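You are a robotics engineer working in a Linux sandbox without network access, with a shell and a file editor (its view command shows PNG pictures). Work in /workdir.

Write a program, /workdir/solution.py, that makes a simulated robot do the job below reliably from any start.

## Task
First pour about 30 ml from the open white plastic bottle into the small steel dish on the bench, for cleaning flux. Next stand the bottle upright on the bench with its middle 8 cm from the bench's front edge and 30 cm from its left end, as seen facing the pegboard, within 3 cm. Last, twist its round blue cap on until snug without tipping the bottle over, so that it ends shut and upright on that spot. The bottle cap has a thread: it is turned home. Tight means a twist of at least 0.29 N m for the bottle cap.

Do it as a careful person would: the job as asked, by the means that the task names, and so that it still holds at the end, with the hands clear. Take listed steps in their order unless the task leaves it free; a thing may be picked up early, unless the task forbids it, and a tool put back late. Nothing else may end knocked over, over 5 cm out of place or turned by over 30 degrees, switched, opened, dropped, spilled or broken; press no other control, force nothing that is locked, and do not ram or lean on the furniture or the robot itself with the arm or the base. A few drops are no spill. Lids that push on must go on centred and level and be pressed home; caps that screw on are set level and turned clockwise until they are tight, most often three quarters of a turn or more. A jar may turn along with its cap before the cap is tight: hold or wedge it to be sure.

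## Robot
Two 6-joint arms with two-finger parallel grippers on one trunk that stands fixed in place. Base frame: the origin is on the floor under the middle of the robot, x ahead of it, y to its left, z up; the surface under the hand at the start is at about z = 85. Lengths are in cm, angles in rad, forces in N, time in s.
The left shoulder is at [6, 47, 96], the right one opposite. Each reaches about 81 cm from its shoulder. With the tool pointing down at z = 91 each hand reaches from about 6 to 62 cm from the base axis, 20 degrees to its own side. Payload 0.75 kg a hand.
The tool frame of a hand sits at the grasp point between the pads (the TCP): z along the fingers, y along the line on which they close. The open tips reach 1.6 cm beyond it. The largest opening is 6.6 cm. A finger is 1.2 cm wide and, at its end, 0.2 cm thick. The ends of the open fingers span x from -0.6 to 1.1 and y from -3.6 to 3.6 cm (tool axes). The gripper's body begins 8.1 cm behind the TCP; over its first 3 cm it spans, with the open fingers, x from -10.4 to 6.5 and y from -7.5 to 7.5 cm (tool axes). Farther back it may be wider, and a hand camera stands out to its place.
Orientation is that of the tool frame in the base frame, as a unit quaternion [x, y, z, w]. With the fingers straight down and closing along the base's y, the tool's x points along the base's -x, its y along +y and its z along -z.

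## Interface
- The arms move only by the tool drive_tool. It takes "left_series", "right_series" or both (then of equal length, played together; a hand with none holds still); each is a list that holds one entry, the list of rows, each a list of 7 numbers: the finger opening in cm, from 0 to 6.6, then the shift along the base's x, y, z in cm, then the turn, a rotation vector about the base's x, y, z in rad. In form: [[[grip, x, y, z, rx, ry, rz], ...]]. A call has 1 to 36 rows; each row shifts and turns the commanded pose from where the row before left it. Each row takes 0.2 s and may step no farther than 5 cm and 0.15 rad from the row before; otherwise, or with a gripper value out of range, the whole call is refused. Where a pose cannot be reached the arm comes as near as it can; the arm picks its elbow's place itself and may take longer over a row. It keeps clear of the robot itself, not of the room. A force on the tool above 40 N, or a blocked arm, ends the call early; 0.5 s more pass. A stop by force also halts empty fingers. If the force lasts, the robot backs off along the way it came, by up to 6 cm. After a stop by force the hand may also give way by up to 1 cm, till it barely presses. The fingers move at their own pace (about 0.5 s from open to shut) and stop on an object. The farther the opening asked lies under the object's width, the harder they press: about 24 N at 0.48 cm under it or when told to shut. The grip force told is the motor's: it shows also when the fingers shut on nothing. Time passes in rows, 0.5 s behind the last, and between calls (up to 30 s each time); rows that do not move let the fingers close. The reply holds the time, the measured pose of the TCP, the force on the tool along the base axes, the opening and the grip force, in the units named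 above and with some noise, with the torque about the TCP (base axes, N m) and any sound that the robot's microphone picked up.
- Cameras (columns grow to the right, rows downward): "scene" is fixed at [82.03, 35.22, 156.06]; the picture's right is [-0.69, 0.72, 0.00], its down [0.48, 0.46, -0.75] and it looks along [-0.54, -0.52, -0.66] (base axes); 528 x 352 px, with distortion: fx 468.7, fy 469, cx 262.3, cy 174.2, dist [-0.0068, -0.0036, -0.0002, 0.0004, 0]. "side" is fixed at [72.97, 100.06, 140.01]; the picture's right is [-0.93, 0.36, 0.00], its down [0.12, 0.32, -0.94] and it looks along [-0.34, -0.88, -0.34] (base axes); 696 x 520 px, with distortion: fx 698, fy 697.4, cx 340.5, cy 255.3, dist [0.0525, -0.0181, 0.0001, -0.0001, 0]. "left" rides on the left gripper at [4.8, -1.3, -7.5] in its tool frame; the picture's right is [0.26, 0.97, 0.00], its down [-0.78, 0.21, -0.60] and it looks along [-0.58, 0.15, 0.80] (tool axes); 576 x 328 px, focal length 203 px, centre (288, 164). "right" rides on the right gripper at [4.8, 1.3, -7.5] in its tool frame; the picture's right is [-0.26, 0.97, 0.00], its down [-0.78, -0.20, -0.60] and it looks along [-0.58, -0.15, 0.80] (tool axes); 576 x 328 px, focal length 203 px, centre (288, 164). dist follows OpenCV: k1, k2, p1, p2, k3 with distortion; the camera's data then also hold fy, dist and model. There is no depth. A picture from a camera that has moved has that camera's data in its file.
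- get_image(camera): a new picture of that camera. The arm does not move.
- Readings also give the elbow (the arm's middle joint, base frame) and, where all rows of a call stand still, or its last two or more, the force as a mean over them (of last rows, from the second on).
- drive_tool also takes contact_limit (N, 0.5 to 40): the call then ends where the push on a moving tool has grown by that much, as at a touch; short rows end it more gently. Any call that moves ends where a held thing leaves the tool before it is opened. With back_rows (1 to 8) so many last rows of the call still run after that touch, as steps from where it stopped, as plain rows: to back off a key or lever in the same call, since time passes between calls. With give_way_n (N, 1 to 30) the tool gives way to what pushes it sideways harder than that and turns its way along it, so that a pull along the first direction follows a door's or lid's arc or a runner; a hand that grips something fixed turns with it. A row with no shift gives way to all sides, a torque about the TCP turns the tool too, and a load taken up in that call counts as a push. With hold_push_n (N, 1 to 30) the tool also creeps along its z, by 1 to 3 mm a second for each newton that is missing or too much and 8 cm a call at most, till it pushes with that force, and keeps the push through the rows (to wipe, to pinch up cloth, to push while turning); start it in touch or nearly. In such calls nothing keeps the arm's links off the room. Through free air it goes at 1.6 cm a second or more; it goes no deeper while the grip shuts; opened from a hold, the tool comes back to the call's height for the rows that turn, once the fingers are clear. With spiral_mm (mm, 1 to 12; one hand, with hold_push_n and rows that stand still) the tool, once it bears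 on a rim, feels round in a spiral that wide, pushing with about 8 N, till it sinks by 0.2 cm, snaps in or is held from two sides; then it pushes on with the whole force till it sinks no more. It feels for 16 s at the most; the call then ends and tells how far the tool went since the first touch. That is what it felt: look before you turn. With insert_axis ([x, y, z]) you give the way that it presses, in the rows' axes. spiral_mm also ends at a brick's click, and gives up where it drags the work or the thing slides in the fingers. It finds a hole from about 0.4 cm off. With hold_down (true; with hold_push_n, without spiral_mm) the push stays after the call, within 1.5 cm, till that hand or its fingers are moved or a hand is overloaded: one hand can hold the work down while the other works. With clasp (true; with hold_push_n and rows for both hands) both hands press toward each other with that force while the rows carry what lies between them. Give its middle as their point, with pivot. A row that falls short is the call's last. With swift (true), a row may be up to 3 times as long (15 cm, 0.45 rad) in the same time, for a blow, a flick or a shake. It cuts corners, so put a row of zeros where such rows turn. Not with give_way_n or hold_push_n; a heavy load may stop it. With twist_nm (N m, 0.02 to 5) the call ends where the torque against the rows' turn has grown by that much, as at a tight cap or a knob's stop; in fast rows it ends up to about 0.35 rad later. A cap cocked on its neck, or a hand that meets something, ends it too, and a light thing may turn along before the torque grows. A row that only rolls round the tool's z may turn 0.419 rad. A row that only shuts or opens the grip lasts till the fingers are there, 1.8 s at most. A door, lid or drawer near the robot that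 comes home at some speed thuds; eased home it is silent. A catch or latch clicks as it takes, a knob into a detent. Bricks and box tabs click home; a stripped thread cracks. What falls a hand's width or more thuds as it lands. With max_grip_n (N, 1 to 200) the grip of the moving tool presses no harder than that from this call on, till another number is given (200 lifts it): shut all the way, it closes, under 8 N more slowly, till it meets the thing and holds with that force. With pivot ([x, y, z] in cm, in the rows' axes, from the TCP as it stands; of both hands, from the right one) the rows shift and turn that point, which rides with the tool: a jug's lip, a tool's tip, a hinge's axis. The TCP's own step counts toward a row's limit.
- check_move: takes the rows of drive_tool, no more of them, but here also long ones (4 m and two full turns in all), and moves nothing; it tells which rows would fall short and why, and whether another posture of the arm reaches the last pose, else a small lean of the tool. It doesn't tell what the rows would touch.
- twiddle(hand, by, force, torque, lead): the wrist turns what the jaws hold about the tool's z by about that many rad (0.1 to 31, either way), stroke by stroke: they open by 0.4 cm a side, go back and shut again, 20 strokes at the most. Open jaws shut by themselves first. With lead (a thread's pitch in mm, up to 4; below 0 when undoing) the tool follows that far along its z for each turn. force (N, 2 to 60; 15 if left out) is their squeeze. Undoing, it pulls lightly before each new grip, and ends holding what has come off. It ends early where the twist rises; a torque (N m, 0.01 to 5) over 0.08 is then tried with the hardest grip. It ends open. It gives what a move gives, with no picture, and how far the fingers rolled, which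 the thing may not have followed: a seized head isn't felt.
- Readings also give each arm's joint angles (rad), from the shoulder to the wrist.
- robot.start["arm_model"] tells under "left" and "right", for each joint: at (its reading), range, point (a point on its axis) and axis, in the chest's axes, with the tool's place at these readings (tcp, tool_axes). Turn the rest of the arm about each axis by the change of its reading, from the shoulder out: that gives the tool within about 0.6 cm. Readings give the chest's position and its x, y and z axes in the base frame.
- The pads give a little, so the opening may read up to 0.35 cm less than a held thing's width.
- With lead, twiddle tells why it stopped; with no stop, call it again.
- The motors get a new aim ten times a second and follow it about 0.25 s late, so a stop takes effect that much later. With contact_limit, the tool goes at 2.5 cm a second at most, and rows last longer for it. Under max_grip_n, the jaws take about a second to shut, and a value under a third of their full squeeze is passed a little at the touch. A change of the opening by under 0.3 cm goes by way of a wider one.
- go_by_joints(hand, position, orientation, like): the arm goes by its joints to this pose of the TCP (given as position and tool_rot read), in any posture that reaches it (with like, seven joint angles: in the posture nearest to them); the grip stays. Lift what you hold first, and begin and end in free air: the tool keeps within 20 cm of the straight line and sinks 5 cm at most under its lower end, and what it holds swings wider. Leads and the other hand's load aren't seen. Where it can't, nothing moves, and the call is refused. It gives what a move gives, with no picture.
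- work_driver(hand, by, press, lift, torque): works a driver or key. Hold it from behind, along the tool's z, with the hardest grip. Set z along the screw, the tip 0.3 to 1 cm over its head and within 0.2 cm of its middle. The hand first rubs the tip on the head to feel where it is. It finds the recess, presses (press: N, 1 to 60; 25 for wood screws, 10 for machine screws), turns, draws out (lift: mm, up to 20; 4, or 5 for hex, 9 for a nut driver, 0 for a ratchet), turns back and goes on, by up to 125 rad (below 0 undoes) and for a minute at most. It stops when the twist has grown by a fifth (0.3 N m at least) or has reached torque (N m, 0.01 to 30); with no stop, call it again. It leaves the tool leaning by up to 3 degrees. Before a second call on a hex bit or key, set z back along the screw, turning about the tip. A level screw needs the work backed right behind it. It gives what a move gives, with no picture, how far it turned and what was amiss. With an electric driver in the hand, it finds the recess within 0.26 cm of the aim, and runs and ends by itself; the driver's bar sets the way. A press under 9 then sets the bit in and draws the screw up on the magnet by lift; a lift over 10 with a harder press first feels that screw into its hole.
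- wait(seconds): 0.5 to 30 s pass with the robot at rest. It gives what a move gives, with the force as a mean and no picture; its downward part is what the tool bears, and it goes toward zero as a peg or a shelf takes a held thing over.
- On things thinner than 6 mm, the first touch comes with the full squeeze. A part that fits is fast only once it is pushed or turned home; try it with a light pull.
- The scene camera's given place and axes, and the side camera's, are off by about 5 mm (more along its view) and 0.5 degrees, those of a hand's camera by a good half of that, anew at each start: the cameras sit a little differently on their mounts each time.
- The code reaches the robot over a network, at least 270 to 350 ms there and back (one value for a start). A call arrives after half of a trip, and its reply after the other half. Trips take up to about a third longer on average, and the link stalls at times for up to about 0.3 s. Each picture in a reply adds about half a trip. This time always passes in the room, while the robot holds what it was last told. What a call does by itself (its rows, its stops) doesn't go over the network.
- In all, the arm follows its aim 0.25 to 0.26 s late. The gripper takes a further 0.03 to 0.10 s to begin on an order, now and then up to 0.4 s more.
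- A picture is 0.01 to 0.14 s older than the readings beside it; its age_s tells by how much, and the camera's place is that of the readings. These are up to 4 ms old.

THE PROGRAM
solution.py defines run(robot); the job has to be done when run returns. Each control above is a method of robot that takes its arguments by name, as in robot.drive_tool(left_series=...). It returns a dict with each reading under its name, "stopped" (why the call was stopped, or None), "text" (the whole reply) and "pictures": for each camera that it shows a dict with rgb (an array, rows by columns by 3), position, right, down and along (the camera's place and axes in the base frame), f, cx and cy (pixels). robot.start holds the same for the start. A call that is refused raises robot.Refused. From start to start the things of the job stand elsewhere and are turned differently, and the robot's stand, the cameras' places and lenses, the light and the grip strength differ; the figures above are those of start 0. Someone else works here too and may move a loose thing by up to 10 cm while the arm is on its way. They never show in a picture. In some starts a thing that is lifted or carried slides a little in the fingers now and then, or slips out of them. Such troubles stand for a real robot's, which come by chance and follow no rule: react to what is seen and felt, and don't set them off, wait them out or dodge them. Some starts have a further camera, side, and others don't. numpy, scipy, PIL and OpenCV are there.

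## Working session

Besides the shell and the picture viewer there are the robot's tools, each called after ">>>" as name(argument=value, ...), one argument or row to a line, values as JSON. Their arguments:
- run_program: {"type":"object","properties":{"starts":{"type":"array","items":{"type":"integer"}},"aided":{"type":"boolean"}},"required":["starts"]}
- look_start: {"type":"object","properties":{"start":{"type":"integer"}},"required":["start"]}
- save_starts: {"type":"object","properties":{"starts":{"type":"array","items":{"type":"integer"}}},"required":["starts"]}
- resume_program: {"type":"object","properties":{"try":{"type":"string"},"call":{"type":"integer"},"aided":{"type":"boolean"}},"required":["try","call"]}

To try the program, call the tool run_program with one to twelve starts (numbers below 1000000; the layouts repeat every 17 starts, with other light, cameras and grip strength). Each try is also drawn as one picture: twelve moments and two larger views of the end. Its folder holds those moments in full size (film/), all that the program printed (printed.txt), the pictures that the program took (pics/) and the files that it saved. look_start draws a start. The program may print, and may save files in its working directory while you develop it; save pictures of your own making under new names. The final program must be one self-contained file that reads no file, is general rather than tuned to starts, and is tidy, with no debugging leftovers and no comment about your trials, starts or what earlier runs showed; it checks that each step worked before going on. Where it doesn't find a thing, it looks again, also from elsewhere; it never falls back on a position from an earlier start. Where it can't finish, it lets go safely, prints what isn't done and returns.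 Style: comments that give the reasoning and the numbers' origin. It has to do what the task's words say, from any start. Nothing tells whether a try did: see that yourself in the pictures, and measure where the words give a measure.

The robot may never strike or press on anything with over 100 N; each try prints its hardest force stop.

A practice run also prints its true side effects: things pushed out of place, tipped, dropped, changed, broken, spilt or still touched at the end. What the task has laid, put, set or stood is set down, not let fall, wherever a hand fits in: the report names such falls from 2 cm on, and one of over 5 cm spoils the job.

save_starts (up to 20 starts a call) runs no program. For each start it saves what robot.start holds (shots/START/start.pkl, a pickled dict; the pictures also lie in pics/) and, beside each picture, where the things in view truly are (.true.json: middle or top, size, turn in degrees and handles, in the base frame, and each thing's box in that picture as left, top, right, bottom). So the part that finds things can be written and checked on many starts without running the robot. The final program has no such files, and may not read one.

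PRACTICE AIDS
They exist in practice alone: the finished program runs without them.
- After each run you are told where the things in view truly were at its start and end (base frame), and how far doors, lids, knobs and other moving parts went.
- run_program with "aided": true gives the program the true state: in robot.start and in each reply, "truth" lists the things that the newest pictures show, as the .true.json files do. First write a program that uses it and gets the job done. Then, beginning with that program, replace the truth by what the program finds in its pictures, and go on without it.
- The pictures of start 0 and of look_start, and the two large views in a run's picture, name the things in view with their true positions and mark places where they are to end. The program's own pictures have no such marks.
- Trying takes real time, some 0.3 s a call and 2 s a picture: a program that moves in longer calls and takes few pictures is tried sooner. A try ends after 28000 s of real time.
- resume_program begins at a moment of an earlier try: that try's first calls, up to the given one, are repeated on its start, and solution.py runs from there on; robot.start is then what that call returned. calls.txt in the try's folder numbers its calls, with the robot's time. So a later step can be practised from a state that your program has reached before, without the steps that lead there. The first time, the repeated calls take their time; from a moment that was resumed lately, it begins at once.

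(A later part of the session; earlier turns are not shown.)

```bash
cd /workdir; cat dev/c_view.py dev/d_shape.py dev/d2_bench.py dev/z_dev.py
```

```text
# ---------------------------------------------------------------- pictures

GREY, BLUE, LEVEL = range(3)       # a picture's planes: brightness, blueness, brightness round about


class View:
    """A picture, freed of distortion and colour cast, with the pose of its camera."""

    def __init__(self, picture, hand=None):
        self.focal = np.array([picture["f"], picture.get("fy", picture["f"])])
        self.centre = np.array([picture["cx"], picture["cy"]]) - 0.5
        self.eye = np.array(picture["position"], float)
        self.axes = Rotation.from_matrix([picture[name] for name in ("right", "down", "along")]).as_matrix()
        self.hand = hand           # for a hand's camera: TCP, tool axes and opening
        self.screens = []          # balls (x, y, z, radius) round whatever hides a part of the picture
        rgb = np.asarray(picture["rgb"], np.float32)
        if "dist" in picture:
            lens = np.array([[self.focal[0], 0, self.centre[0]], [0, self.focal[1], self.centre[1]], [0, 0, 1]])
            rgb = cv2.undistort(rgb, lens, np.array(picture["dist"], float))
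        grey = rgb.mean(axis=2)
        lit = (grey > 25) & (grey < 230)
        if lit.any():              # most of the room is grey, so the median colour is the cast
            rgb = rgb / np.median(rgb[lit] / grey[lit, None], axis=0)
        # The 15 keeps the grain of dark places from counting as contrast.
        self.planes = np.dstack([grey, rgb[..., 2] - rgb[..., 0], cv2.GaussianBlur(grey, (0, 0), 3) + 15])

    def project(self, points):
        local = (points - self.eye) @ self.axes.T
        return local[..., :2] / np.maximum(local[..., 2:], 0.1) * self.focal + self.centre

    def rays(self, pixels):
        flat = (pixels - self.centre) / self.focal
        rays = np.concatenate([flat, np.ones_like(flat[..., :1])], axis=-1) @ self.axes
        return rays / np.linalg.norm(rays, axis=-1, keepdims=True)

    def at_height(self, point, height):
        """Where the line of sight through a point passes this height."""
        return self.eye + (point - self.eye) * (height - self.eye[2]) / (point[2] - self.eye[2])

    def sees(self, points):
        """Which points lie in the picture, and not behind one of this hand's fingers."""
        pixels = self.project(points)
        seen = np.all((pixels > 2) & (pixels < np.array(self.planes.shape[1::-1]) - 3), axis=-1)
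        sight = points - self.eye
        for ball in self.screens:
            middle = ball[:3] - self.eye
            seen &= sight @ middle < np.sqrt(max(middle @ middle - ball[3] ** 2, 0) * dot(sight, sight))
        if self.hand:
            place, rot, opening = self.hand
            eye, points = (self.eye - place) @ rot, (points - place) @ rot
            # The tips end at z = 1.6 and x = 1.1; behind them a finger widens by about 0.35 cm a cm.
            # A line of sight is tested where it passes the tips, or just short of its end.
            share = np.minimum((1.9 - eye[2]) / np.maximum(points[..., 2] - eye[2], 0.1), 0.97)
            x, y, z = (eye[k] + share * (points[..., k] - eye[k]) for k in range(3))
            seen &= (abs(y) < opening / 2 - 0.1) | (x > 1.9 - 0.37 * z)
        return seen


def sample(image, pixels):
    """The image's values at these pixels (any shape, column and row last)."""
    flat = np.asarray(pixels, np.float32).reshape(-1, 2)
    padded = np.resize(flat, (len(flat) // 1024 + 1, 1024, 2))     # remap takes no long strips
    values = cv2.remap(image, padded, None, cv2.INTER_LINEAR, borderMode=cv2.BORDER_REPLICATE)
    return values.reshape(-1, *image.shape[2:])[:len(flat)].reshape(pixels.shape[:-1] + image.shape[2:])


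# ---------------------------------------------------------------- round things

# How an edge shows: the plane, weights for three samples across it, whether its sign is free,
# and the contrast (as a share of the brightness round about) from which it counts in full.
CONTOUR = (GREY, (1, 0, -1), True, 0.2)
BLUE_ENDS = (BLUE, (1, 0, -1), False, 0.3)
BLUE_BEGINS = (BLUE, (-1, 0, 1), False, 0.3)
BRIGHT_ENDS = (GREY, (1, 0, -1), False, 0.2)
BRIGHT_BEGINS = (GREY, (-1, 0, 1), False, 0.2)
DARK_LINE = (GREY, (0.5, -1, 0.5), False, 0.3)
BRIGHT_LINE = (GREY, (-0.5, 1, -0.5), False, 0.25)

# An edge point: its radius, height and angle from the side nearest to the camera; on a smooth
# contour, which of the two sides; the (radial, axial) normals of the faces that meet there and the
# way across it; whether it is a mark and no contour; and how it shows.
EDGE = np.dtype([("r", float), ("z", float), ("angle", float), ("side", int), ("face", float, 2),
                 ("other", float, 2), ("across", float, 2), ("mark", bool),
                 ("plane", int), ("taps", float, 3), ("free", bool), ("contrast", float)])

Seen = namedtuple("Seen", "foot axis match")    # a thing's pose, and the share of its edges that are there


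class Outline:
    """Where a round thing's edges fall in a view, for many places of its foot at once."""

    def __init__(self, edges, view, feet, axis):
        sight = view.eye - feet
        rise = (sight @ axis)[:, None]
        near = sight - rise * axis
        distance = np.linalg.norm(near, axis=1, keepdims=True) + 1e-9
        near = (near / distance)[:, None]
        beside = np.cross(axis, near)
        up, face, other = rise - edges["z"], edges["face"].T, edges["other"].T
        grazing = (edges["r"] - face[1] / (face[0] + 1e-9) * up) / distance
        angle = np.where(edges["side"], edges["side"] * np.arccos(np.clip(grazing, -1, 1)), edges["angle"])
        out = distance * np.cos(angle) - edges["r"]
        face, other = ((normal[0] * out + normal[1] * up) / np.hypot(out, up) for normal in (face, other))
        # A corner is on the contour where just one of its two faces is turned to the camera.
        due = np.where(edges["side"], abs(grazing) < 1, np.where(edges["mark"], abs(face - 1) < 0.75, face * other < 0))
        due |= ~edges["face"].any(axis=1)
        used = due.any(axis=0)
        self.edges = edges = edges[used]
        cos, sin = np.cos(angle[:, used, None]), np.sin(angle[:, used, None])
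        radial = cos * near + sin * beside
        self.points = feet[:, None] + edges["r"][:, None] * radial + edges["z"][:, None] * axis
        self.pixels = view.project(self.points)
        tangent = np.where(edges["side"][:, None], edges["face"][:, :1] * axis - edges["face"][:, 1:] * radial,
                           cos * beside - sin * near)
        sight = self.points - view.eye
        across = np.cross(sight, tangent)
        # An edge seen end-on crowds its points into a few pixels, so each of them counts for less.
        self.due = due[:, used] * np.linalg.norm(across, axis=-1) / np.linalg.norm(sight, axis=-1)
        self.seen = self.due * view.sees(self.points)
        across *= np.sign(dot(across, edges["across"][:, :1] * radial + edges["across"][:, 1:] * axis))[..., None]
        across /= np.linalg.norm(across @ view.axes[:2].T, axis=-1, keepdims=True) + 1e-9
        self.normals = across @ view.axes[:2].T
        # How many pixels a shift of 1 cm along each base axis moves an edge along its normal.
        self.gain = across * view.focal[0] / np.maximum(sight @ view.axes[2], 0.1)[..., None]

    def strength(self, planes, width, offsets=0.0):
        """How clearly each edge shows `offsets` pixels along its normal, with taps `width` apart."""
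        taps = offsets + np.array([[-width], [0], [width]])
        values = sample(planes, self.pixels[:, :, None] + taps * self.normals[:, :, None])
        values = np.where(self.edges["plane"][:, None] == BLUE, values[..., BLUE], values[..., GREY])
        response = dot(values, self.edges["taps"]) / (sample(planes, self.pixels)[..., LEVEL] * self.edges["contrast"])
        return np.where(self.edges["free"], abs(response), response)

    def match(self, found, kinds):
        """The share of the edges that were found. Contour and marks must both be there, a hidden
        edge counts a little against a guess, and very few edge points prove nothing."""
        shares = []
        for kind in kinds:
            seen, due = (np.where(self.edges["mark"] == kind, which, 0) for which in (self.seen, self.due))
            shares.append(np.sum(found * seen, axis=-1) / (np.sum(0.6 * seen + 0.4 * due, axis=-1) + 1))
        return np.prod(np.maximum(shares, 0), axis=0) ** (1 / len(shares))


class Shape:
    """A body of revolution, as the edges that it shows: its contour, and circles marked on it.

    The profile lists (radius, height) from the foot up. A mark is (radius, height, look, facing);
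    it shows where a surface with the normal `facing` would, or all round if that is None.
    """

    def __init__(self, name, profile, contour, marks, spacing, sure):
        self.name, self.sure = name, sure      # from the match `sure` on, a find is believed
        corners = np.array([(0, 0), *profile, (0, profile[-1][1])], float)
        self.profile, (self.radius, self.height) = corners[1:-1], corners.max(axis=0)
        normals = [unit((b[1] - a[1], a[0] - b[0])) for a, b in zip(corners, corners[1:])]
        edges = []

        def round_about(radius):
            count = max(12, int(2 * np.pi * radius / spacing))
            return (np.arange(count) + 0.5) * 2 * np.pi / count - np.pi

        if contour:
            for corner, below, above in zip(corners[1:], normals, normals[1:]):
                if below[0] * above[1] > below[1] * above[0]:
                    edges += [(*corner, angle, 0, below, above, below + above, False, *contour)
                              for angle in round_about(corner[0])]
            for a, b, normal in zip(corners[1:], corners[2:], normals[1:-1]):
                count = int(np.linalg.norm(b - a) / spacing) + 1
                edges += [(*(a + (b - a) * (k + 0.5) / count), 0, side, normal, normal, normal, False, *contour)
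                          for k in range(count) for side in (-1, 1)]
        for radius, height, look, facing, (first, last) in marks:
            normal, across = (unit(facing), (0, 1)) if facing else ((0, 0), (1, 0))
            edges += [(radius, height, angle, 0, normal, normal, across, True, *look)
                      for angle in round_about(radius) if first * DEG <= abs(angle) < last * DEG]
        self.edges = np.array(edges, EDGE)
        self.kinds = np.unique(self.edges["mark"])

    def balls(self, foot, axis=UP, margin=0.0):
        """Balls (x, y, z, radius) that stand in for it: along its axis, or in a ring if it is flat."""
        if self.height < self.radius:
            ring = [foot + UP * self.height / 2 + heading(k * np.pi / 5) * (self.radius - self.height / 2) for k in range(10)]
            return np.column_stack([ring, np.full(10, 0.6 * self.height + margin)])
        count = int(self.height / self.radius) + 1
        heights = (np.arange(count) + 0.5) * self.height / count
        radii = np.interp(heights - self.radius / 2, self.profile[:, 1], self.profile[:, 0])
        return np.column_stack([foot + np.outer(heights, axis), 1.15 * radii + margin])

    def fit(self, view, foot, axis, **doubt):
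        """The best fit from guesses a little nearer and farther, as shading can pass for a narrower contour."""
        sight = foot + axis * self.height / 2 - view.eye
        return max((self.pull(view, foot + sight * share, axis, **doubt) for share in (-0.06, -0.03, 0, 0.03, 0.06)),
                   key=lambda seen: seen.match)

    def pull(self, view, foot, axis, shift=1.0, lean=4 * DEG, reach=0.5):
        """Pull a guess onto the picture's edges, looking up to `reach` cm for them.

        `shift` (cm, or one value for each base axis) and `lean` tell how far the guess may be off.
        """
        middle = foot + axis * self.height / 2
        scale = view.focal[0] / max((middle - view.eye) @ view.axes[2], 2)
        trust = np.diag(np.r_[np.ones(3) / shift, np.ones(3) / lean] ** 2)
        moved = np.zeros(6)
        for window in [*np.geomspace(max(2.5, reach * scale), 1.5, 8), 1.5, 1.5]:
            outline = Outline(self.edges, view, foot[None], axis)
            if outline.seen.sum() < 4:
                return Seen(foot, axis, 0.0)
            offsets = np.arange(-int(2 * window) - 1, int(2 * window) + 2) / 2
            strength = outline.strength(view.planes, 1.5, offsets[:, None, None, None])
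            before, here, after, offsets = strength[:-2], strength[1:-1], strength[2:], offsets[1:-1]
            # Of the peaks along each normal, a clear one near the guess wins.
            merit = np.where((here >= before) & (here > after), np.tanh(here), 0)
            best = np.argmax(merit / (1 + (offsets[:, None] / window) ** 2), axis=0), np.arange(here.shape[1])
            bend = np.minimum(before + after - 2 * here, -1e-6)[best]
            gap = offsets[best[0]] + np.clip((before - after)[best] / (4 * bend), -0.25, 0.25)
            clear = np.maximum(merit[best], 0) * outline.seen[0]
            slopes = np.hstack([outline.gain[0], np.cross(outline.points[0] - middle, outline.gain[0])])
            step = np.zeros(6)
            for _ in range(4):     # edges that disagree with the rest lose their say
                weight = clear / (1 + ((gap - slopes @ step) / (0.6 * window)) ** 2) ** 2 / max(1, window / 3) ** 2
                step = np.linalg.solve(slopes.T * weight @ slopes + trust, slopes.T * weight @ gap - trust @ moved)
            moved += step
            middle, axis = middle + step[:3], turn(step[3:]) @ axis
            foot = middle - axis * self.height / 2
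        return Seen(foot, axis, float(outline.match(clear / (1 + (gap - slopes @ step) ** 4), self.kinds)[0]))

    def scores(self, view, planes, width, feet, every):
        """A rough match for each of many upright guesses, from every so-manieth edge point."""
        outlines = (Outline(self.edges[::every], view, some, UP) for some in np.array_split(feet, len(feet) // 2000 + 1))
        return np.concatenate([o.match(np.tanh(o.strength(planes, width)), self.kinds) for o in outlines])

    def search(self, view, around, within):
        """The likeliest places, best first, where this thing stands on the bench near `around`."""
        middle = np.array([around[0], around[1], BENCH_Z + self.height / 2])
        # Guesses lie a third of a cm apart across the view, and 7 % apart along it.
        pixel = max(0.8, 0.17 * view.focal[0] / np.linalg.norm(middle - view.eye))
        height, width = view.planes.shape[:2]
        rays = view.rays(np.mgrid[0:width:2 * pixel, 0:height:2 * pixel].reshape(2, -1).T)
        # A hand's camera truly sits up to 1.5 cm and 0.1 rad from its reading.
        shift, lean = (1.5, 0.1) if view.hand else (0.3, 0.003)
        feet = []
        for distance in 6 * 1.07 ** np.arange(56):
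            off = view.eye + rays * distance - middle
            slack = shift + distance * (0.035 * abs(rays[:, 2]) + lean * np.hypot(rays[:, 0], rays[:, 1]))
            feet.append(off[(abs(off[:, 2]) < slack) & (np.hypot(off[:, 0], off[:, 1]) < within)])
        feet = np.concatenate(feet) + middle - UP * self.height / 2
        if not len(feet):
            return []
        soft = cv2.GaussianBlur(view.planes, (0, 0), 0.7 * pixel)
        feet = feet[np.argsort(-self.scores(view, soft, 2 * pixel, feet, 5))[:2000]]
        scores, finds = self.scores(view, soft, 2 * pixel, feet, 1), []
        rays = (feet - view.eye) / np.linalg.norm(feet - view.eye, axis=1, keepdims=True)
        while len(finds) < 6 and scores.max() > 0.5 * max([0.2] + [find.match for find in finds]):
            best = np.argmax(scores)
            foot = feet[best]
            if not view.hand:      # a fixed camera is good enough to put the guess on the bench
                foot = view.at_height(foot, BENCH_Z)
            fit = self.fit if view.hand else self.pull
            finds.append(fit(view, foot, UP, shift=np.array([3, 3, shift]), lean=lean))
            scores[np.linalg.norm(rays - rays[best], axis=1) < 4 * pixel / view.focal[0]] = 0
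        return sorted(finds, key=lambda find: -find.match)

    def find(self, view, around, within):
        """The best of them, if it can be believed."""
        finds = self.search(view, around, within)
        return finds[0] if finds and finds[0].match > self.sure else None


# The things' sizes (cm), measured in close pictures.
ROUND = (0, 180)
BODY = [(2.3, 0), (2.6, 0.3), (2.6, 8.8), (2.41, 9.3), (1.94, 10), (1.45, 10.75), (1.14, 11.2), (1.14, 12.8)]
BOTTLE = Shape("bottle", BODY, CONTOUR, [(2.6, 6.9, BLUE_BEGINS, (1, 0), ROUND), (2.6, 7.79, BLUE_ENDS, (1, 0), ROUND),
                                         (1.38, 11.0, DARK_LINE, (1, 0), ROUND)], 0.4, 0.33)
# The bottle from close above, where it is brighter than all round it, and the blue ring shows in full.
NECK = Shape("bottle", [(2.3, 0), (2.6, 0.3), (2.6, 8.69), (2.43, 9.3), (1.94, 10), (1.0, 12.8)], BRIGHT_ENDS,
             [(1.37, 10.99, BRIGHT_BEGINS, None, (0, 100)), (1.14, 11.19, BRIGHT_ENDS, None, (0, 75)),
              (0.99, 12.8, BRIGHT_BEGINS, None, (0, 100)), (2.6, 7.08, DARK_LINE, (1, 0.3), (0, 50))], 0.2, 0.38)
CAP = Shape("cap", [(1.4, 0), (1.4, 1.6)], BLUE_ENDS, [], 0.18, 0.42)
# The cap from close above: on the neck only its top is sure, as its foot merges with the blue ring.
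TOP_EDGE = [(1.38, 1.57, BRIGHT_ENDS, None, (0, 70)), (1.38, 1.57, BLUE_ENDS, None, (70, 180))]
CAP_TOP = Shape("cap", CAP.profile, None, TOP_EDGE, 0.12, 0.5)
CAP_NEAR = Shape("cap", CAP.profile, None, TOP_EDGE + [(1.4, 0, BLUE_ENDS, None, (0, 65))], 0.12, 0.5)
# From afar the dish is a bright ring. Near by it shows its contour, and while dry the seam of its floor.
BOWL = [(3.37, 0), (3.85, 3.05), (4.0, 3.15), (4.02, 3.3)]
NEAR_RIM, SEAM = (4.0, 3.15, BRIGHT_ENDS, None, (0, 70)), (3.05, 0.44, BRIGHT_ENDS, None, (120, 180))
DISH = Shape("dish", BOWL, None, [(3.85, 3.27, BRIGHT_LINE, None, ROUND)], 0.35, 0.5)
DISH_NEAR = Shape("dish", BOWL, CONTOUR, [NEAR_RIM, SEAM], 0.25, 0.45)
DISH_RIM = Shape("dish", BOWL, CONTOUR, [NEAR_RIM], 0.25, 0.4)


# ---------------------------------------------------------------- the bench's edges

def bench_edge(view, inside, outward, length):
    """The first straight edge on the bench's plane on the way `outward` from the point `inside`.

    It is followed for `length` cm to either side. Gives a point on it and its normal, or None.
    """
    steps, along = np.arange(0, 45, 0.2), np.arange(-length, length, 0.2)
    # The bench stands about square to the robot; a hand's camera adds its own lean.
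    normals = [turn(UP * angle) @ outward for angle in np.arange(-20, 21) * (0.4 if view.hand else 0.2) * DEG]
    contrast = np.zeros((len(normals), len(steps) - 2))
    for row, normal in zip(contrast, normals):
        points = inside + steps[:, None, None] * normal + along[:, None] * np.cross(UP, normal)
        values = sample(view.planes, view.project(points))
        grey = np.where(view.sees(points), values[..., GREY], np.nan)
        # What lies beyond the edge changes along it, so it is judged in pieces of 3 cm,
        # of which two in three must show it.
        rise = (grey[2:] - grey[:-2]) / values[1:-1, :, LEVEL]
        pieces = abs(rise.reshape(len(rise), -1, 15).mean(axis=2))
        enough = np.isfinite(pieces).sum(axis=1) >= 3
        if enough.any():
            row[enough] = np.nanpercentile(pieces[enough], 35, axis=1)
    clear = np.flatnonzero(contrast.max(axis=0) > 0.11)      # the bench's mottling stays under 0.08
    if not len(clear):
        return None
    near = contrast[:, clear[0]:clear[0] + 5]
    angle, step = np.unravel_index(np.argmax(near), near.shape)
    return inside + steps[1 + clear[0] + step] * normals[angle], normals[angle]


def spot_in(view, feet):
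    """Where the bottle is to stand, by the edges that this view shows beyond the things' feet."""
    end = bench_edge(view, np.array([feet[:, 0].mean(), feet[:, 1].max() - 2, BENCH_Z]), heading(np.pi / 2), 12)
    if end is None:
        return None
    front = bench_edge(view, np.array([feet[:, 0].min() + 2, end[0][1] - 22, BENCH_Z]), heading(np.pi), 18)
    if front is None:
        return None
    on_front = front[0] + np.cross(UP, front[1]) * (FROM_END + (front[0] - end[0]) @ end[1])
    return on_front - FROM_FRONT * front[1]


# ---------------------------------------------------------------- liquid in the dish

HEIGHTS = np.arange(0, 2.6, 0.03)


def inner_radius(height):
    return 2.96 + 0.22 * height


def far_wall(view, dish):
    """The picture's brightness on the dish's far inner wall, a row for each of HEIGHTS."""
    away = unit(np.cross(np.cross(dish.axis, dish.foot - view.eye), dish.axis))
    angles = np.linspace(-50, 50, 41)[:, None] * DEG
    radial = np.cos(angles) * away + np.sin(angles) * np.cross(dish.axis, away)
    points = dish.foot + inner_radius(HEIGHTS)[:, None, None] * radial + HEIGHTS[:, None, None] * dish.axis
    return sample(view.planes, view.project(points))[..., GREY]


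def level_in(view, dish):
    """The height at which the bare wall ends: at the floor's seam, or at the liquid's edge."""
    wall = np.log(far_wall(view, dish) + 15)
    # Both are brighter than the wall, but not where that gleams, so the darker columns are read.
    wall = wall[:, np.argsort(np.median(wall[HEIGHTS >= 1.5], axis=0))[:25]]
    step = np.median(wall[:-8] - wall[8:], axis=1)
    # The seam also shows through calm liquid, so the highest clear step counts.
    top = np.flatnonzero(step >= step.max() - 0.5 * abs(step.max()))[-1]
    low = max(top - 8, 0)
    return HEIGHTS[4 + low + np.argmax(step[low:top + 1])]


def volume(dry, level):
    """The ml between two heights of the edge, which overstates them by a tenth (gauged by volume)."""
    return 0.9 * np.pi * inner_radius((dry + level) / 2) ** 2 * (level - dry)


import pickle, traceback
_Job, _run = Job, run
NAMES = {'bottle': 'alcohol bottle', 'cap': 'bottle cap', 'dish': 'steel dish'}
def fmt(v):
    return np.round(v, 2).tolist() if isinstance(v, (np.ndarray, float, np.floating)) else [fmt(w) for w in v] if isinstance(v, tuple) else v
class Job(_Job):
    def __init__(s, robot):
        s.out = open('notes.txt', 'w'); s.n = 0; s.log = []; s.tag = 'survey'; s.truth = {}; s.calls = 0
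        s.keep(robot.start); _Job.__init__(s, robot); Job.me = s
    def keep(s, r):
        s.fresh = {t['name']: t for t in r.get('truth') or []}; s.truth.update(s.fresh)
    def call(s, name, **kw):
        r = _Job.call(s, name, **kw); s.keep(r); s.calls += 1
        s.log.append((name, kw, {k: v for k, v in r.items() if k not in ('pictures', 'truth', 'text')}))
        x = {k: v for k, v in r.items() if k not in s.robot.start and 'allow' not in k and 'mean force' not in k and 'so far' not in k and 'stopped in' not in k and k != 'truth'}
        if r['stopped'] or x: s.note('  !', name, r['stopped'], x)
        return r
    def picture(s, cam):
        r = s.robot.get_image(camera=cam); p = r['pictures'][cam]; s.keep(r); s.calls += 1
        pickle.dump(dict(pic=p, cam=cam, truth=r.get('truth'), lean={A.side: A.lean for A in (s.left, s.right)}, mount={A.side: A.mount for A in (s.left, s.right)},
                         held={A.side: A.held and tuple(A.carried) for A in (s.left, s.right)}, r={k: v for k, v in s.last.items() if k not in ('pictures', 'truth', 'text')}), open(f'p{s.n:03d}_{cam}_{s.tag}.pkl', 'wb')); s.n += 1
        return p
    def tell(s, shape):
        n = NAMES[shape.name]; t = s.truth.get(n)
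        return '<%s%s %s t%s y%s>' % (shape.name[0], '' if n in s.fresh else '?', t.get('centre'), t.get('tilt'), int(t.get('yaw'))) if t else ''
    def note(s, *x):
        print('%.0f c%d p%d' % (s.last['time_s'], s.calls, s.n - 1), *[fmt(v) for v in x], file=s.out, flush=True)
def run(robot):
    try:
        _run(robot)
    except Exception:
        Job.me.note(traceback.format_exc()); print(traceback.format_exc()[-400:])
    pickle.dump(({k: v for k, v in robot.start.items() if k != 'pictures'}, Job.me.log), open('log.pkl', 'wb'))
```

```bash
cd /workdir; ls runs | tail -45 | tr '\n' ' '; echo; for d in runs/02[45]_* runs/036_*; do echo -n "$(basename $d):$(grep -c ' rim ' $d/notes.txt) "; done; echo; cat dev/stale.py dev/stale2.py dev/told.py dev/capt.py dev/capset.py; cat nt.sh
```

```text
024_start112 025_start204 025_start205 025_start207 025_start210 025_start212 025_start213 025_start215 025_start216 025_start217 025_start218 025_start219 025_start220 026_start207 027_start207 028_start207 029_start207 030_start210 031_start216 032_start218 033_start220 034_start221 034_start222 034_start223 034_start224 034_start225 034_start226 034_start227 034_start228 034_start229 034_start230 035_start300 035_start301 035_start302 035_start303 035_start304 035_start305 035_start306 035_start307 035_start308 035_start309 035_start310 035_start311 036_start301 036_start303 
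024_start101:0 024_start102:2 024_start103:2 024_start104:0 024_start105:0 024_start106:0 024_start107:0 024_start108:3 024_start109:3 024_start110:0 024_start111:1 024_start112:0 025_start204:4 025_start205:2 025_start207:1 025_start210:2 025_start212:0 025_start213:0 025_start215:3 025_start216:4 025_start217:2 025_start218:1 025_start219:0 025_start220:8 036_start301:0 036_start303:5 
import sys; sys.path.insert(0,'/workdir/dev')
from lv2 import *
import collections
R=collections.defaultdict(list)
for d in sorted(glob.glob('runs/025_*')+glob.glob('runs/036_*')):
    ref={}
    rows=[]
    for f in sorted(glob.glob(d+'/p*_left_*.pkl')+glob.glob(d+'/p*_right_*.pkl')):
        x=pickle.load(open(f,'rb')); c=x['cam']; p=x['pic']; place,rot,_=hand_of(x['r'],c)
        A=np.array([p[k] for k in('right','down','along')]); rows.append((c,f,(p['position']-place)@rot,A@rot))
    for c in('left','right'):
        rr=[r for r in rows if r[0]==c]; e=np.median([r[2] for r in rr],0); A=Rotation.from_matrix(np.median([r[3] for r in rr],0)).as_matrix()
        if d.endswith('303'): print(c,e,A)
        for r in rr:
            B=Rotation.from_matrix(r[3]).as_matrix(); Rr=B.T@A; tcp=r[2]-Rr@e
            R[c,r[1].split('_')[-1][:-4]].append((np.linalg.norm(tcp),np.linalg.norm(turn_of(Rr))/DEG))
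for k,v in sorted(R.items()):
    v=np.array(v); print(k,len(v),'tcp median %.3f p90 %.3f max %.2f | deg median %.2f p90 %.2f max %.2f'%(*np.percentile(v[:,0],[50,90,100]),*np.percentile(v[:,1],[50,90,100])))
import sys; sys.path.insert(0,'/workdir/dev')
from lv2 import *
for d in ['runs/036_start303','runs/036_start301','runs/025_start218','runs/025_start204','runs/025_start210']:
  for c in('left','right'):
    A=[];b=[];F=[]
    for f in sorted(glob.glob(d+f'/p*_{c}_*.pkl')):
        x=pickle.load(open(f,'rb')); p=x['pic']; place,rot,_=hand_of(x['r'],c); A.append(np.hstack([rot,np.eye(3)])); b.append(p['position']-place); F.append(f[-20:])
    A=np.array(A);b=np.array(b);w=np.ones(len(A))
    for _ in range(5):
        s=np.linalg.lstsq((A*w[:,None,None]).reshape(-1,6),(b*w[:,None]).ravel(),rcond=None)[0]; r=b-A@s; n=np.linalg.norm(r,axis=1); w=1/(1+(n/.05)**2)
    print(d[5:],c,np.round(s,2),'res median %.3f p90 %.3f'%tuple(np.percentile(n,[50,90])),[(F[i],np.round(r[i],2).tolist()) for i in np.flatnonzero(n>.15)])
import sys; sys.path.insert(0,'/workdir/dev')
from lv2 import *
for d in sorted(glob.glob('runs/025_*')+glob.glob('runs/036_*')+glob.glob('runs/024_*')) if len(sys.argv)<2 else sorted(glob.glob('runs/'+sys.argv[1]+'_*')):
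    s,log=pickle.load(open(d+'/log.pkl','rb')); told=aim(0,np.pi/2); prev=s; out=[]; mn=(9,)
    for name,kw,r in log:
        M0=Rotation.from_quat(prev['right_tool_rot']).as_matrix(); M=Rotation.from_quat(r['right_tool_rot']).as_matrix(); E0=turn_of(told@M0.T)/DEG
        if 'right_series' in kw:
            D=np.eye(3)
            for row in kw['right_series'][0]: D=turn(row[4:])@D
            told=D@told
            if r['stopped']: told=M
            q,q0=r['right_joint angles'],prev['right_joint angles']
            if abs(q[6]-q0[6])>2.5 and not kw.get('hold_push_n'): out.append('%d:E%.1f/err%.1f'%(r['time_s'],np.hypot(*E0[:2]),angle_between(M[:,2],(D@M0)[:,2])/DEG))
            mn=min(mn,(q[3],round(r['time_s']),q[5],r['right_position']))
        prev=r
    print(d[5:8]+d[14:],*out,'| min elbow',mn)
import sys; sys.path.insert(0,'/workdir/dev')
from lv2 import *
C=pickle.load(open('/tmp/capset.pkl','rb'))
SIL=Shape("cap", CAP.profile, None, [(1.38, 1.57, BLUE_ENDS, None, (70, 180)),(1.4, 0, BLUE_ENDS, None, (0, 65))], 0.12, 0.5)
SIL2=Shape("cap", CAP.profile, BLUE_ENDS, [], 0.12, 0.5)
V={'near fit':lambda v,f,a:CAP_NEAR.fit(v,f,a,lean=1.5*DEG),
 'near pull':lambda v,f,a:CAP_NEAR.pull(v,f,a,shift=.1,lean=DEG,reach=.15),
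 'near stiff':lambda v,f,a:CAP_NEAR.pull(v,f,a,shift=.04,lean=.5*DEG,reach=.15),
 'sil pull':lambda v,f,a:SIL.pull(v,f,a,shift=.1,lean=DEG,reach=.15),
 'sil stiff':lambda v,f,a:SIL.pull(v,f,a,shift=.04,lean=.5*DEG,reach=.15),
 'sil2 stiff':lambda v,f,a:SIL2.pull(v,f,a,shift=.04,lean=.5*DEG,reach=.15)}
R={k:[] for k in V}
for run,seq in C.items():
    views=[view_of(s[0])[0] for s in seq]
    for k,fn in V.items():
        foot,axis=seq[0][2],unit(seq[0][3]); ref=None
        for v,s in zip(views,seq):
            place,rot,_=v.hand; x=fn(v,place+rot@foot,rot@axis); foot,axis=(x.foot-place)@rot,x.axis@rot
            if ref is None: ref=foot,axis,x.match; u=unit((x.foot-v.eye)@rot); continue
            d=foot-ref[0]; al=d@u; R[k].append((al,np.linalg.norm(d-al*u),angle_between(axis,ref[1])/DEG,x.match/ref[2],x.match,s[1]=='seat'))
for k,r in R.items():
    r=np.array(r); r=r[r[:,5]>0]
    print('%-11s along mean %.2f sd %.2f max %.2f | across mean %.3f max %.2f | tilt mean %.1f max %.1f | ratio min %.2f | match min %.2f mean %.2f'%(k,r[:,0].mean(),r[:,0].std(),abs(r[:,0]).max(),r[:,1].mean(),r[:,1].max(),r[:,2].mean(),r[:,2].max(),r[:,3].min(),r[:,4].min(),r[:,4].mean()))
import sys; sys.path.insert(0,'/workdir/dev')
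from lv2 import *
import re
out={}
for d in sorted(glob.glob('runs/02[2345]_*')+glob.glob('runs/036_*')):
    seq=[]; 
    for l in open(d+'/notes.txt'):
        m=re.match(r'\d+ c\d+ p(\d+) +hold right (\[.*?\]) (\[.*?\]) ([\d.]+)',l)
        if m:
            f=glob.glob(d+'/p%03d_right_*.pkl'%int(m[1]))[0]; tag=f.split('_')[-1][:-4]
            if tag in('cap','seat'): seq.append((f,tag,np.array(eval(m[2])),np.array(eval(m[3])),float(m[4])))
    if seq: out[d[5:]]=seq
pickle.dump(out,open('/tmp/capset.pkl','wb')); print(len(out),sum(map(len,out.values())))
#!/bin/sh
# nt.sh run pattern
grep -E "$2" /workdir/runs/$1/notes.txt | sed 's/, /,/g' | cut -c1-${3:-210}
```

```bash
cd /workdir; python3 dev/stale.py; python3 dev/capset.py; python3 dev/capt.py; ./nt.sh 025_start220 " rim | touch |mouth|hold right| in " 200
```

```text
left [ 4.81076594 -1.28574111 -7.4564844 ] [[ 0.25614883  0.96663654  0.00125323]
 [-0.77584817  0.20636484 -0.5962157 ]
 [-0.57658251  0.15174764  0.80282331]]
right [ 4.75494048  1.34947101 -7.37526636] [[-0.25599133  0.96667857  0.00099354]
 [-0.77656775 -0.20503477 -0.59573758]
 [-0.57568304 -0.1532752   0.80317853]]
('left', 'dish') 42 tcp median 0.030 p90 0.049 max 0.11 | deg median 0.09 p90 0.16 max 0.34
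('left', 'end') 14 tcp median 0.026 p90 0.038 max 0.07 | deg median 0.12 p90 0.16 max 0.18
('left', 'grasp') 139 tcp median 0.036 p90 0.075 max 0.17 | deg median 0.10 p90 0.18 max 0.46
('left', 'pour') 167 tcp median 0.026 p90 0.045 max 0.07 | deg median 0.09 p90 0.15 max 0.30
('left', 'stand') 31 tcp median 0.029 p90 0.074 max 0.12 | deg median 0.09 p90 0.17 max 0.22
('left', 'steady') 70 tcp median 0.028 p90 0.079 max 0.14 | deg median 0.12 p90 0.21 max 0.42
('left', 'survey') 14 tcp median 0.050 p90 0.117 max 0.14 | deg median 0.14 p90 0.23 max 0.46
('right', 'cap') 88 tcp median 0.129 p90 0.197 max 0.24 | deg median 0.10 p90 0.17 max 0.24
('right', 'dish') 42 tcp median 0.042 p90 0.095 max 0.12 | deg median 0.09 p90 0.14 max 0.26
('right', 'pour') 195 tcp median 0.050 p90 0.089 max 0.12 | deg median 0.08 p90 0.13 max 0.19
('right', 'seat') 74 tcp median 0.204 p90 0.256 max 1.11 | deg median 0.16 p90 0.28 max 0.93
('right', 'stand') 38 tcp median 0.155 p90 0.274 max 0.29 | deg median 0.09 p90 0.18 max 0.27
('right', 'survey') 14 tcp median 0.111 p90 0.172 max 0.18 | deg median 0.11 p90 0.18 max 0.19
('right', 'turn') 56 tcp median 0.211 p90 0.263 max 0.29 | deg median 0.13 p90 0.23 max 0.28
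40 231
near fit    along mean 0.08 sd 0.23 max 1.62 | across mean 0.152 max 0.57 | tilt mean 1.5 max 4.2 | ratio min 0.35 | match min 0.28 mean 0.74
near pull   along mean 0.09 sd 0.10 max 0.28 | across mean 0.147 max 0.32 | tilt mean 1.2 max 3.6 | ratio min 0.10 | match min 0.08 mean 0.73
near stiff  along mean 0.03 sd 0.05 max 0.21 | across mean 0.132 max 0.29 | tilt mean 0.5 max 1.6 | ratio min 0.06 | match min 0.05 mean 0.68
sil pull    along mean 0.09 sd 0.10 max 0.30 | across mean 0.145 max 0.31 | tilt mean 0.4 max 1.4 | ratio min 0.09 | match min 0.07 mean 0.75
sil stiff   along mean 0.03 sd 0.05 max 0.24 | across mean 0.126 max 0.29 | tilt mean 0.2 max 0.5 | ratio min 0.02 | match min 0.02 mean 0.67
sil2 stiff  along mean 0.07 sd 0.04 max 0.19 | across mean 0.129 max 0.28 | tilt mean 0.2 max 0.5 | ratio min 0.07 | match min 0.05 mean 0.59
299 c182 p63   hold right [0.02,0.05,1.82] [-0.0,0.0,-1.0] 0.8 slid 0.05 <c [29.9,-10.1,85.8] t0 y-90>
301 c184 p64   hold right [0.02,0.05,1.84] [-0.0,0.01,-1.0] 0.79 slid 0.02 <c [30.0,-10.0,87.2] t0 y-90>
303 c186 p65   hold right [-0.0,0.05,1.78] [0.0,0.0,-1.0] 0.78 slid 0.04 <c [30.0,-10.0,87.7] t0 y-90>
310 c189 p66   hold right [-0.06,-0.08,2.06] [-0.01,0.02,-1.0] 0.75 slid 0.28 <c [31.9,0.6,105.2] t6 y-17>
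310 c189 p66  mouth [30.28,-0.26,98.64] [-0.55,0.99] 0.53 cap [31.6,1.01,104.7] <c [31.9,0.6,105.2] t6 y-17> <b [30.3,-0.7,91.5] t0 y-81>
315 c192 p67   hold right [-0.01,-0.03,1.9] [-0.01,0.03,-1.0] 0.77 slid 0.17 <c [30.4,-0.4,101.5] t1 y-18>
315 c192 p67  mouth [30.13,-0.21,98.39] [-0.18,-0.0] 0.64 cap [30.09,-0.1,100.82] <c [30.4,-0.4,101.5] t1 y-18> <b [30.3,-0.7,91.5] t0 y-81>
324 c197 p67  touch [-0.02,-0.03,-0.13] <c [30.3,-0.6,98.8] t2 y-17> <b [30.3,-0.7,91.5] t0 y-81>
324 c198 p68   hold right [-0.12,-0.12,1.97] [0.01,0.04,-1.0] 0.72 slid 0.16 <c [30.3,-0.6,98.8] t2 y-17>
324 c198 p68  mouth [30.09,-0.19,98.41] [0.04,0.01] 0.54 cap [29.86,-0.21,98.11] <c [30.3,-0.6,98.8] t2 y-17> <b [30.3,-0.7,91.5] t0 y-81>
324 c198 p68  rim [-0.06,-0.07,-0.0] dz 0.29 drift [-0.12,0.05,0.0]
338 c206 p68  touch [-0.07,-0.05,-0.39] <c [30.5,-0.6,99.2] t2 y-18> <b [30.3,-0.7,91.6] t0 y-81>
338 c207 p69   hold right [-0.11,-0.09,1.99] [0.01,0.04,-1.0] 0.72 slid 0.04 <c [30.5,-0.6,99.2] t2 y-18>
338 c207 p69  mouth [30.09,-0.19,98.42] [0.02,0.09] 0.54 cap [30.05,-0.21,98.49] <c [30.5,-0.6,99.2] t2 y-18> <b [30.3,-0.7,91.6] t0 y-81>
338 c207 p69  rim [-0.08,-0.01,-0.0] dz -0.07 drift [0.05,0.05,0.0]
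354 c217 p69  touch [0.0,0.08,0.38] <c [30.5,-0.6,98.8] t3 y-18> <b [30.3,-0.7,91.6] t0 y-81>
354 c218 p70   hold right [-0.15,-0.12,1.96] [0.02,0.04,-1.0] 0.7 slid 0.06 <c [30.5,-0.6,98.8] t3 y-18>
354 c218 p70  mouth [30.08,-0.17,98.44] [0.09,0.16] 0.52 cap [30.07,-0.26,98.13] <c [30.5,-0.6,98.8] t3 y-18> <b [30.3,-0.7,91.6] t0 y-81>
354 c218 p70  rim [0.1,0.1,0.01] dz 0.31 drift [-0.08,-0.05,-0.0]
369 c227 p70  touch [-0.08,0.03,-0.01] <c [30.5,-0.6,98.8] t3 y-18> <b [30.3,-0.6,91.6] t1 y-81>
369 c228 p71   hold right [-0.14,-0.11,1.99] [0.01,0.04,-1.0] 0.69 slid 0.03 <c [30.5,-0.6,98.8] t3 y-18>
369 c228 p71  mouth [30.09,-0.15,98.42] [0.14,0.15] 0.53 cap [30.03,-0.24,98.11] <c [30.5,-0.6,98.8] t3 y-18> <b [30.3,-0.6,91.6] t1 y-81>
369 c228 p71  rim [0.04,0.09,0.0] dz 0.31 drift [0.05,-0.02,-0.0]
385 c237 p71  touch [0.06,0.16,0.11] <c [30.3,-0.7,98.7] t3 y-18> <b [30.3,-0.7,91.5] t1 y-81>
385 c238 p72   hold right [-0.16,-0.11,1.98] [0.01,0.04,-1.0] 0.71 slid 0.02 <c [30.3,-0.7,98.7] t3 y-18>
385 c238 p72  mouth [30.03,-0.21,98.36] [0.25,0.12] 0.55 cap [29.87,-0.36,98.01] <c [30.3,-0.7,98.7] t3 y-18> <b [30.3,-0.7,91.5] t1 y-81>
385 c238 p72  rim [-0.06,0.09,0.0] dz 0.35 drift [-0.1,-0.16,-0.0]
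394 c244 p72  touch [-0.1,-0.01,0.16] <c [30.4,-0.6,98.6] t3 y-18> <b [30.3,-0.7,91.6] t1 y-81>
394 c245 p73   hold right [-0.17,-0.13,1.98] [0.02,0.05,-1.0] 0.67 slid 0.03 <c [30.4,-0.6,98.6] t3 y-18>
394 c245 p73  mouth [30.05,-0.17,98.43] [0.21,0.24] 0.51 cap [29.96,-0.23,97.85] <c [30.4,-0.6,98.6] t3 y-18> <b [30.3,-0.7,91.6] t1 y-81>
394 c245 p73  rim [0.18,0.07,0.0] dz 0.58 drift [0.05,0.01,-0.0]
409 c254 p73  touch [-0.09,0.08,-0.19] <c [30.3,-0.7,98.7] t3 y-18> <b [30.3,-0.7,91.6] t1 y-81>
409 c255 p74   hold right [-0.14,-0.12,2.02] [0.02,0.05,-1.0] 0.71 slid 0.05 <c [30.3,-0.7,98.7] t3 y-18>
409 c255 p74  mouth [30.05,-0.22,98.44] [0.1,0.14] 0.54 cap [29.89,-0.33,98.0] <c [30.3,-0.7,98.7] t3 y-18> <b [30.3,-0.7,91.6] t1 y-81>
409 c255 p74  rim [0.01,0.07,0.0] dz 0.44 drift [0.1,-0.09,0.0]
425 c265 p74  touch [-0.08,-0.05,0.42] <c [30.4,-0.6,98.3] t3 y-18> <b [30.3,-0.7,91.6] t0 y-81>
425 c266 p75   hold right [-0.17,-0.14,2.03] [0.02,0.05,-1.0] 0.64 slid 0.04 <c [30.4,-0.6,98.3] t3 y-18>
425 c266 p75  mouth [30.05,-0.22,98.42] [-0.0,0.07] 0.48 cap [29.89,-0.23,97.57] <c [30.4,-0.6,98.3] t3 y-18> <b [30.3,-0.7,91.6] t0 y-81>
425 c266 p75  rim [0.29,0.01,0.01] dz 0.85 drift [0.04,0.02,-0.0]
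443 c278 p75  touch [0.1,-0.2,0.6] <c [30.0,-0.5,97.7] t2 y-18> <b [30.2,-0.7,91.5] t2 y-81>
443 c279 p76  in [-0.67,-1.41] 0.72
459 c291 p79   hold right [-0.06,-0.09,1.96] [-0.01,0.0,-1.0] 0.72 slid 0.12 <c [30.0,-0.5,97.8] t2 y-18>
481 c294 p79   ! drive_tool stopped in row 21 (right hand): the torque grew by the amount asked; the commanded pose is now the measured one {}
```

```bash
cd /workdir; cat dev/lv2.py dev/lv.py; python3 dev/told.py 025
```

```text
import sys; sys.path.insert(0,'/workdir/dev')
from data import *
from PIL import Image
g=load('a_head','c_view','d_shape','d2_bench'); globals().update(g)
def pic_of(f):
    p=json.load(open(f[:-4]+'.json')); p['rgb']=np.array(Image.open(f).convert('RGB')); return p
def hview(p):
    v=View(p); v.hand=(v.eye+UP*100,np.eye(3),100.); return v
if __name__=='__main__':
    run=sys.argv[1]; D=np.array(eval(sys.argv[2])+(85,)); ims=[]
    for grp in sys.argv[3:]:
        dish=None
        for n in grp.split(','):
            p=pic_of(f'runs/{run}/pics/{n}_right.png'); v=hview(p)
            if dish is None: dish=DISH_RIM.find(v,D,13)
            dish=DISH_RIM.pull(v,dish.foot,dish.axis,shift=0.1,lean=0.1*DEG,reach=0.3)
            lv=level_in(v,dish); print(n,'%.2f lv %.2f'%(dish.match,lv))
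            im=overlay(p,v,[(DISH_RIM,dish)],scale=240,pad=8); im=cv2.copyMakeBorder(im,0,max(0,220-im.shape[0]),0,242-im.shape[1],0)[:220]
            w=np.clip(far_wall(v,dish)[::-1],0,255).astype(np.uint8); w=cv2.cvtColor(cv2.resize(w,(242,174),interpolation=cv2.INTER_NEAREST),cv2.COLOR_GRAY2BGR)
            y=int(174-lv/2.6*174); cv2.line(w,(0,y),(25,y),(0,0,255),1); cv2.line(w,(217,y),(242,y),(0,0,255),1)
            cv2.putText(im,n,(4,14),0,.45,(0,255,255),1); ims.append(np.vstack([im,w]))
    from mont import tile; tile(ims,6)
import sys; sys.path.insert(0,'/workdir/dev')
from data import *
g=load('a_head','c_view','d_shape','d2_bench'); globals().update(g)
rows=[]
for run in sys.argv[2:]:
    fs=sorted(glob.glob(f'runs/{run}/p*_right_pour.pkl')); n=int(sys.argv[1])
    v,d,T=view_of(fs[0]); D=np.array(d['r']['right_position'])+[0,15,0]
    dish=DISH_NEAR.find(v,np.array(T['steel dish']['centre']) if 'steel dish' in T else D,13); d0=dish
    ims=[]
    for k,f in enumerate(fs):
        v,d,T=view_of(f)
        dish=DISH_RIM.pull(v,dish.foot,dish.axis,shift=0.1,lean=0.1*DEG,reach=0.3)
        lv=level_in(v,dish); print(run,k,np.round(dish.foot-d0.foot,2),np.round((dish.axis-d0.axis)[:2]/DEG,1),'%.2f'%dish.match,'lv %.2f'%lv,'fixed %.2f'%level_in(v,d0),T.get('alcohol bottle',{}).get('tilt'))
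        if k==0 or k>=len(fs)-n:
            im=overlay(d['pic'],v,[(DISH_RIM,dish)],scale=290,pad=12); im=cv2.copyMakeBorder(im,0,230-im.shape[0]if im.shape[0]<230 else 0,0,292-im.shape[1],0)[:230]
            w=np.clip(far_wall(v,dish)[::-1],0,255).astype(np.uint8); w=cv2.cvtColor(cv2.resize(w,(292,174),interpolation=cv2.INTER_NEAREST),cv2.COLOR_GRAY2BGR)
            y=int(174-lv/2.6*174); cv2.line(w,(0,y),(25,y),(0,0,255),1); cv2.line(w,(267,y),(292,y),(0,0,255),1)
            ims.append(np.vstack([im,w]))
    rows.append(np.hstack(ims))
cv2.imwrite('/tmp/a.png',np.vstack(rows))
025204 | min elbow (0.723, 313, 1.897, [36.59, -8.88, 107.2])
025205 | min elbow (0.393, 273, 2.042, [34.67, -4.5, 106.23])
025207 | min elbow (0.688, 281, 1.929, [30.53, -4.61, 106.93])
025210 228:E3.3/err4.8 300:E2.4/err3.5 | min elbow (0.949, 300, 1.833, [28.06, -6.81, 107.16])
025212 | min elbow (1.129, 287, 1.749, [29.69, -10.86, 108.23])
025213 228:E3.2/err5.2 301:E2.3/err3.4 | min elbow (0.853, 302, 1.899, [34.7, -10.41, 107.08])
025215 | min elbow (0.792, 295, 1.841, [30.75, -4.99, 107.13])
025216 329:E2.7/err3.8 | min elbow (0.635, 333, 1.927, [31.25, -4.02, 106.94])
025217 229:E3.3/err4.6 | min elbow (0.197, 301, 2.079, [31.32, -0.58, 105.82])
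025218 337:E2.3/err3.6 | min elbow (0.195, 342, 2.059, [30.46, 0.42, 105.28])
025219 | min elbow (0.892, 292, 1.772, [28.9, -4.33, 106.3])
025220 | min elbow (0.3, 310, 1.944, [31.65, 0.82, 106.75])
```

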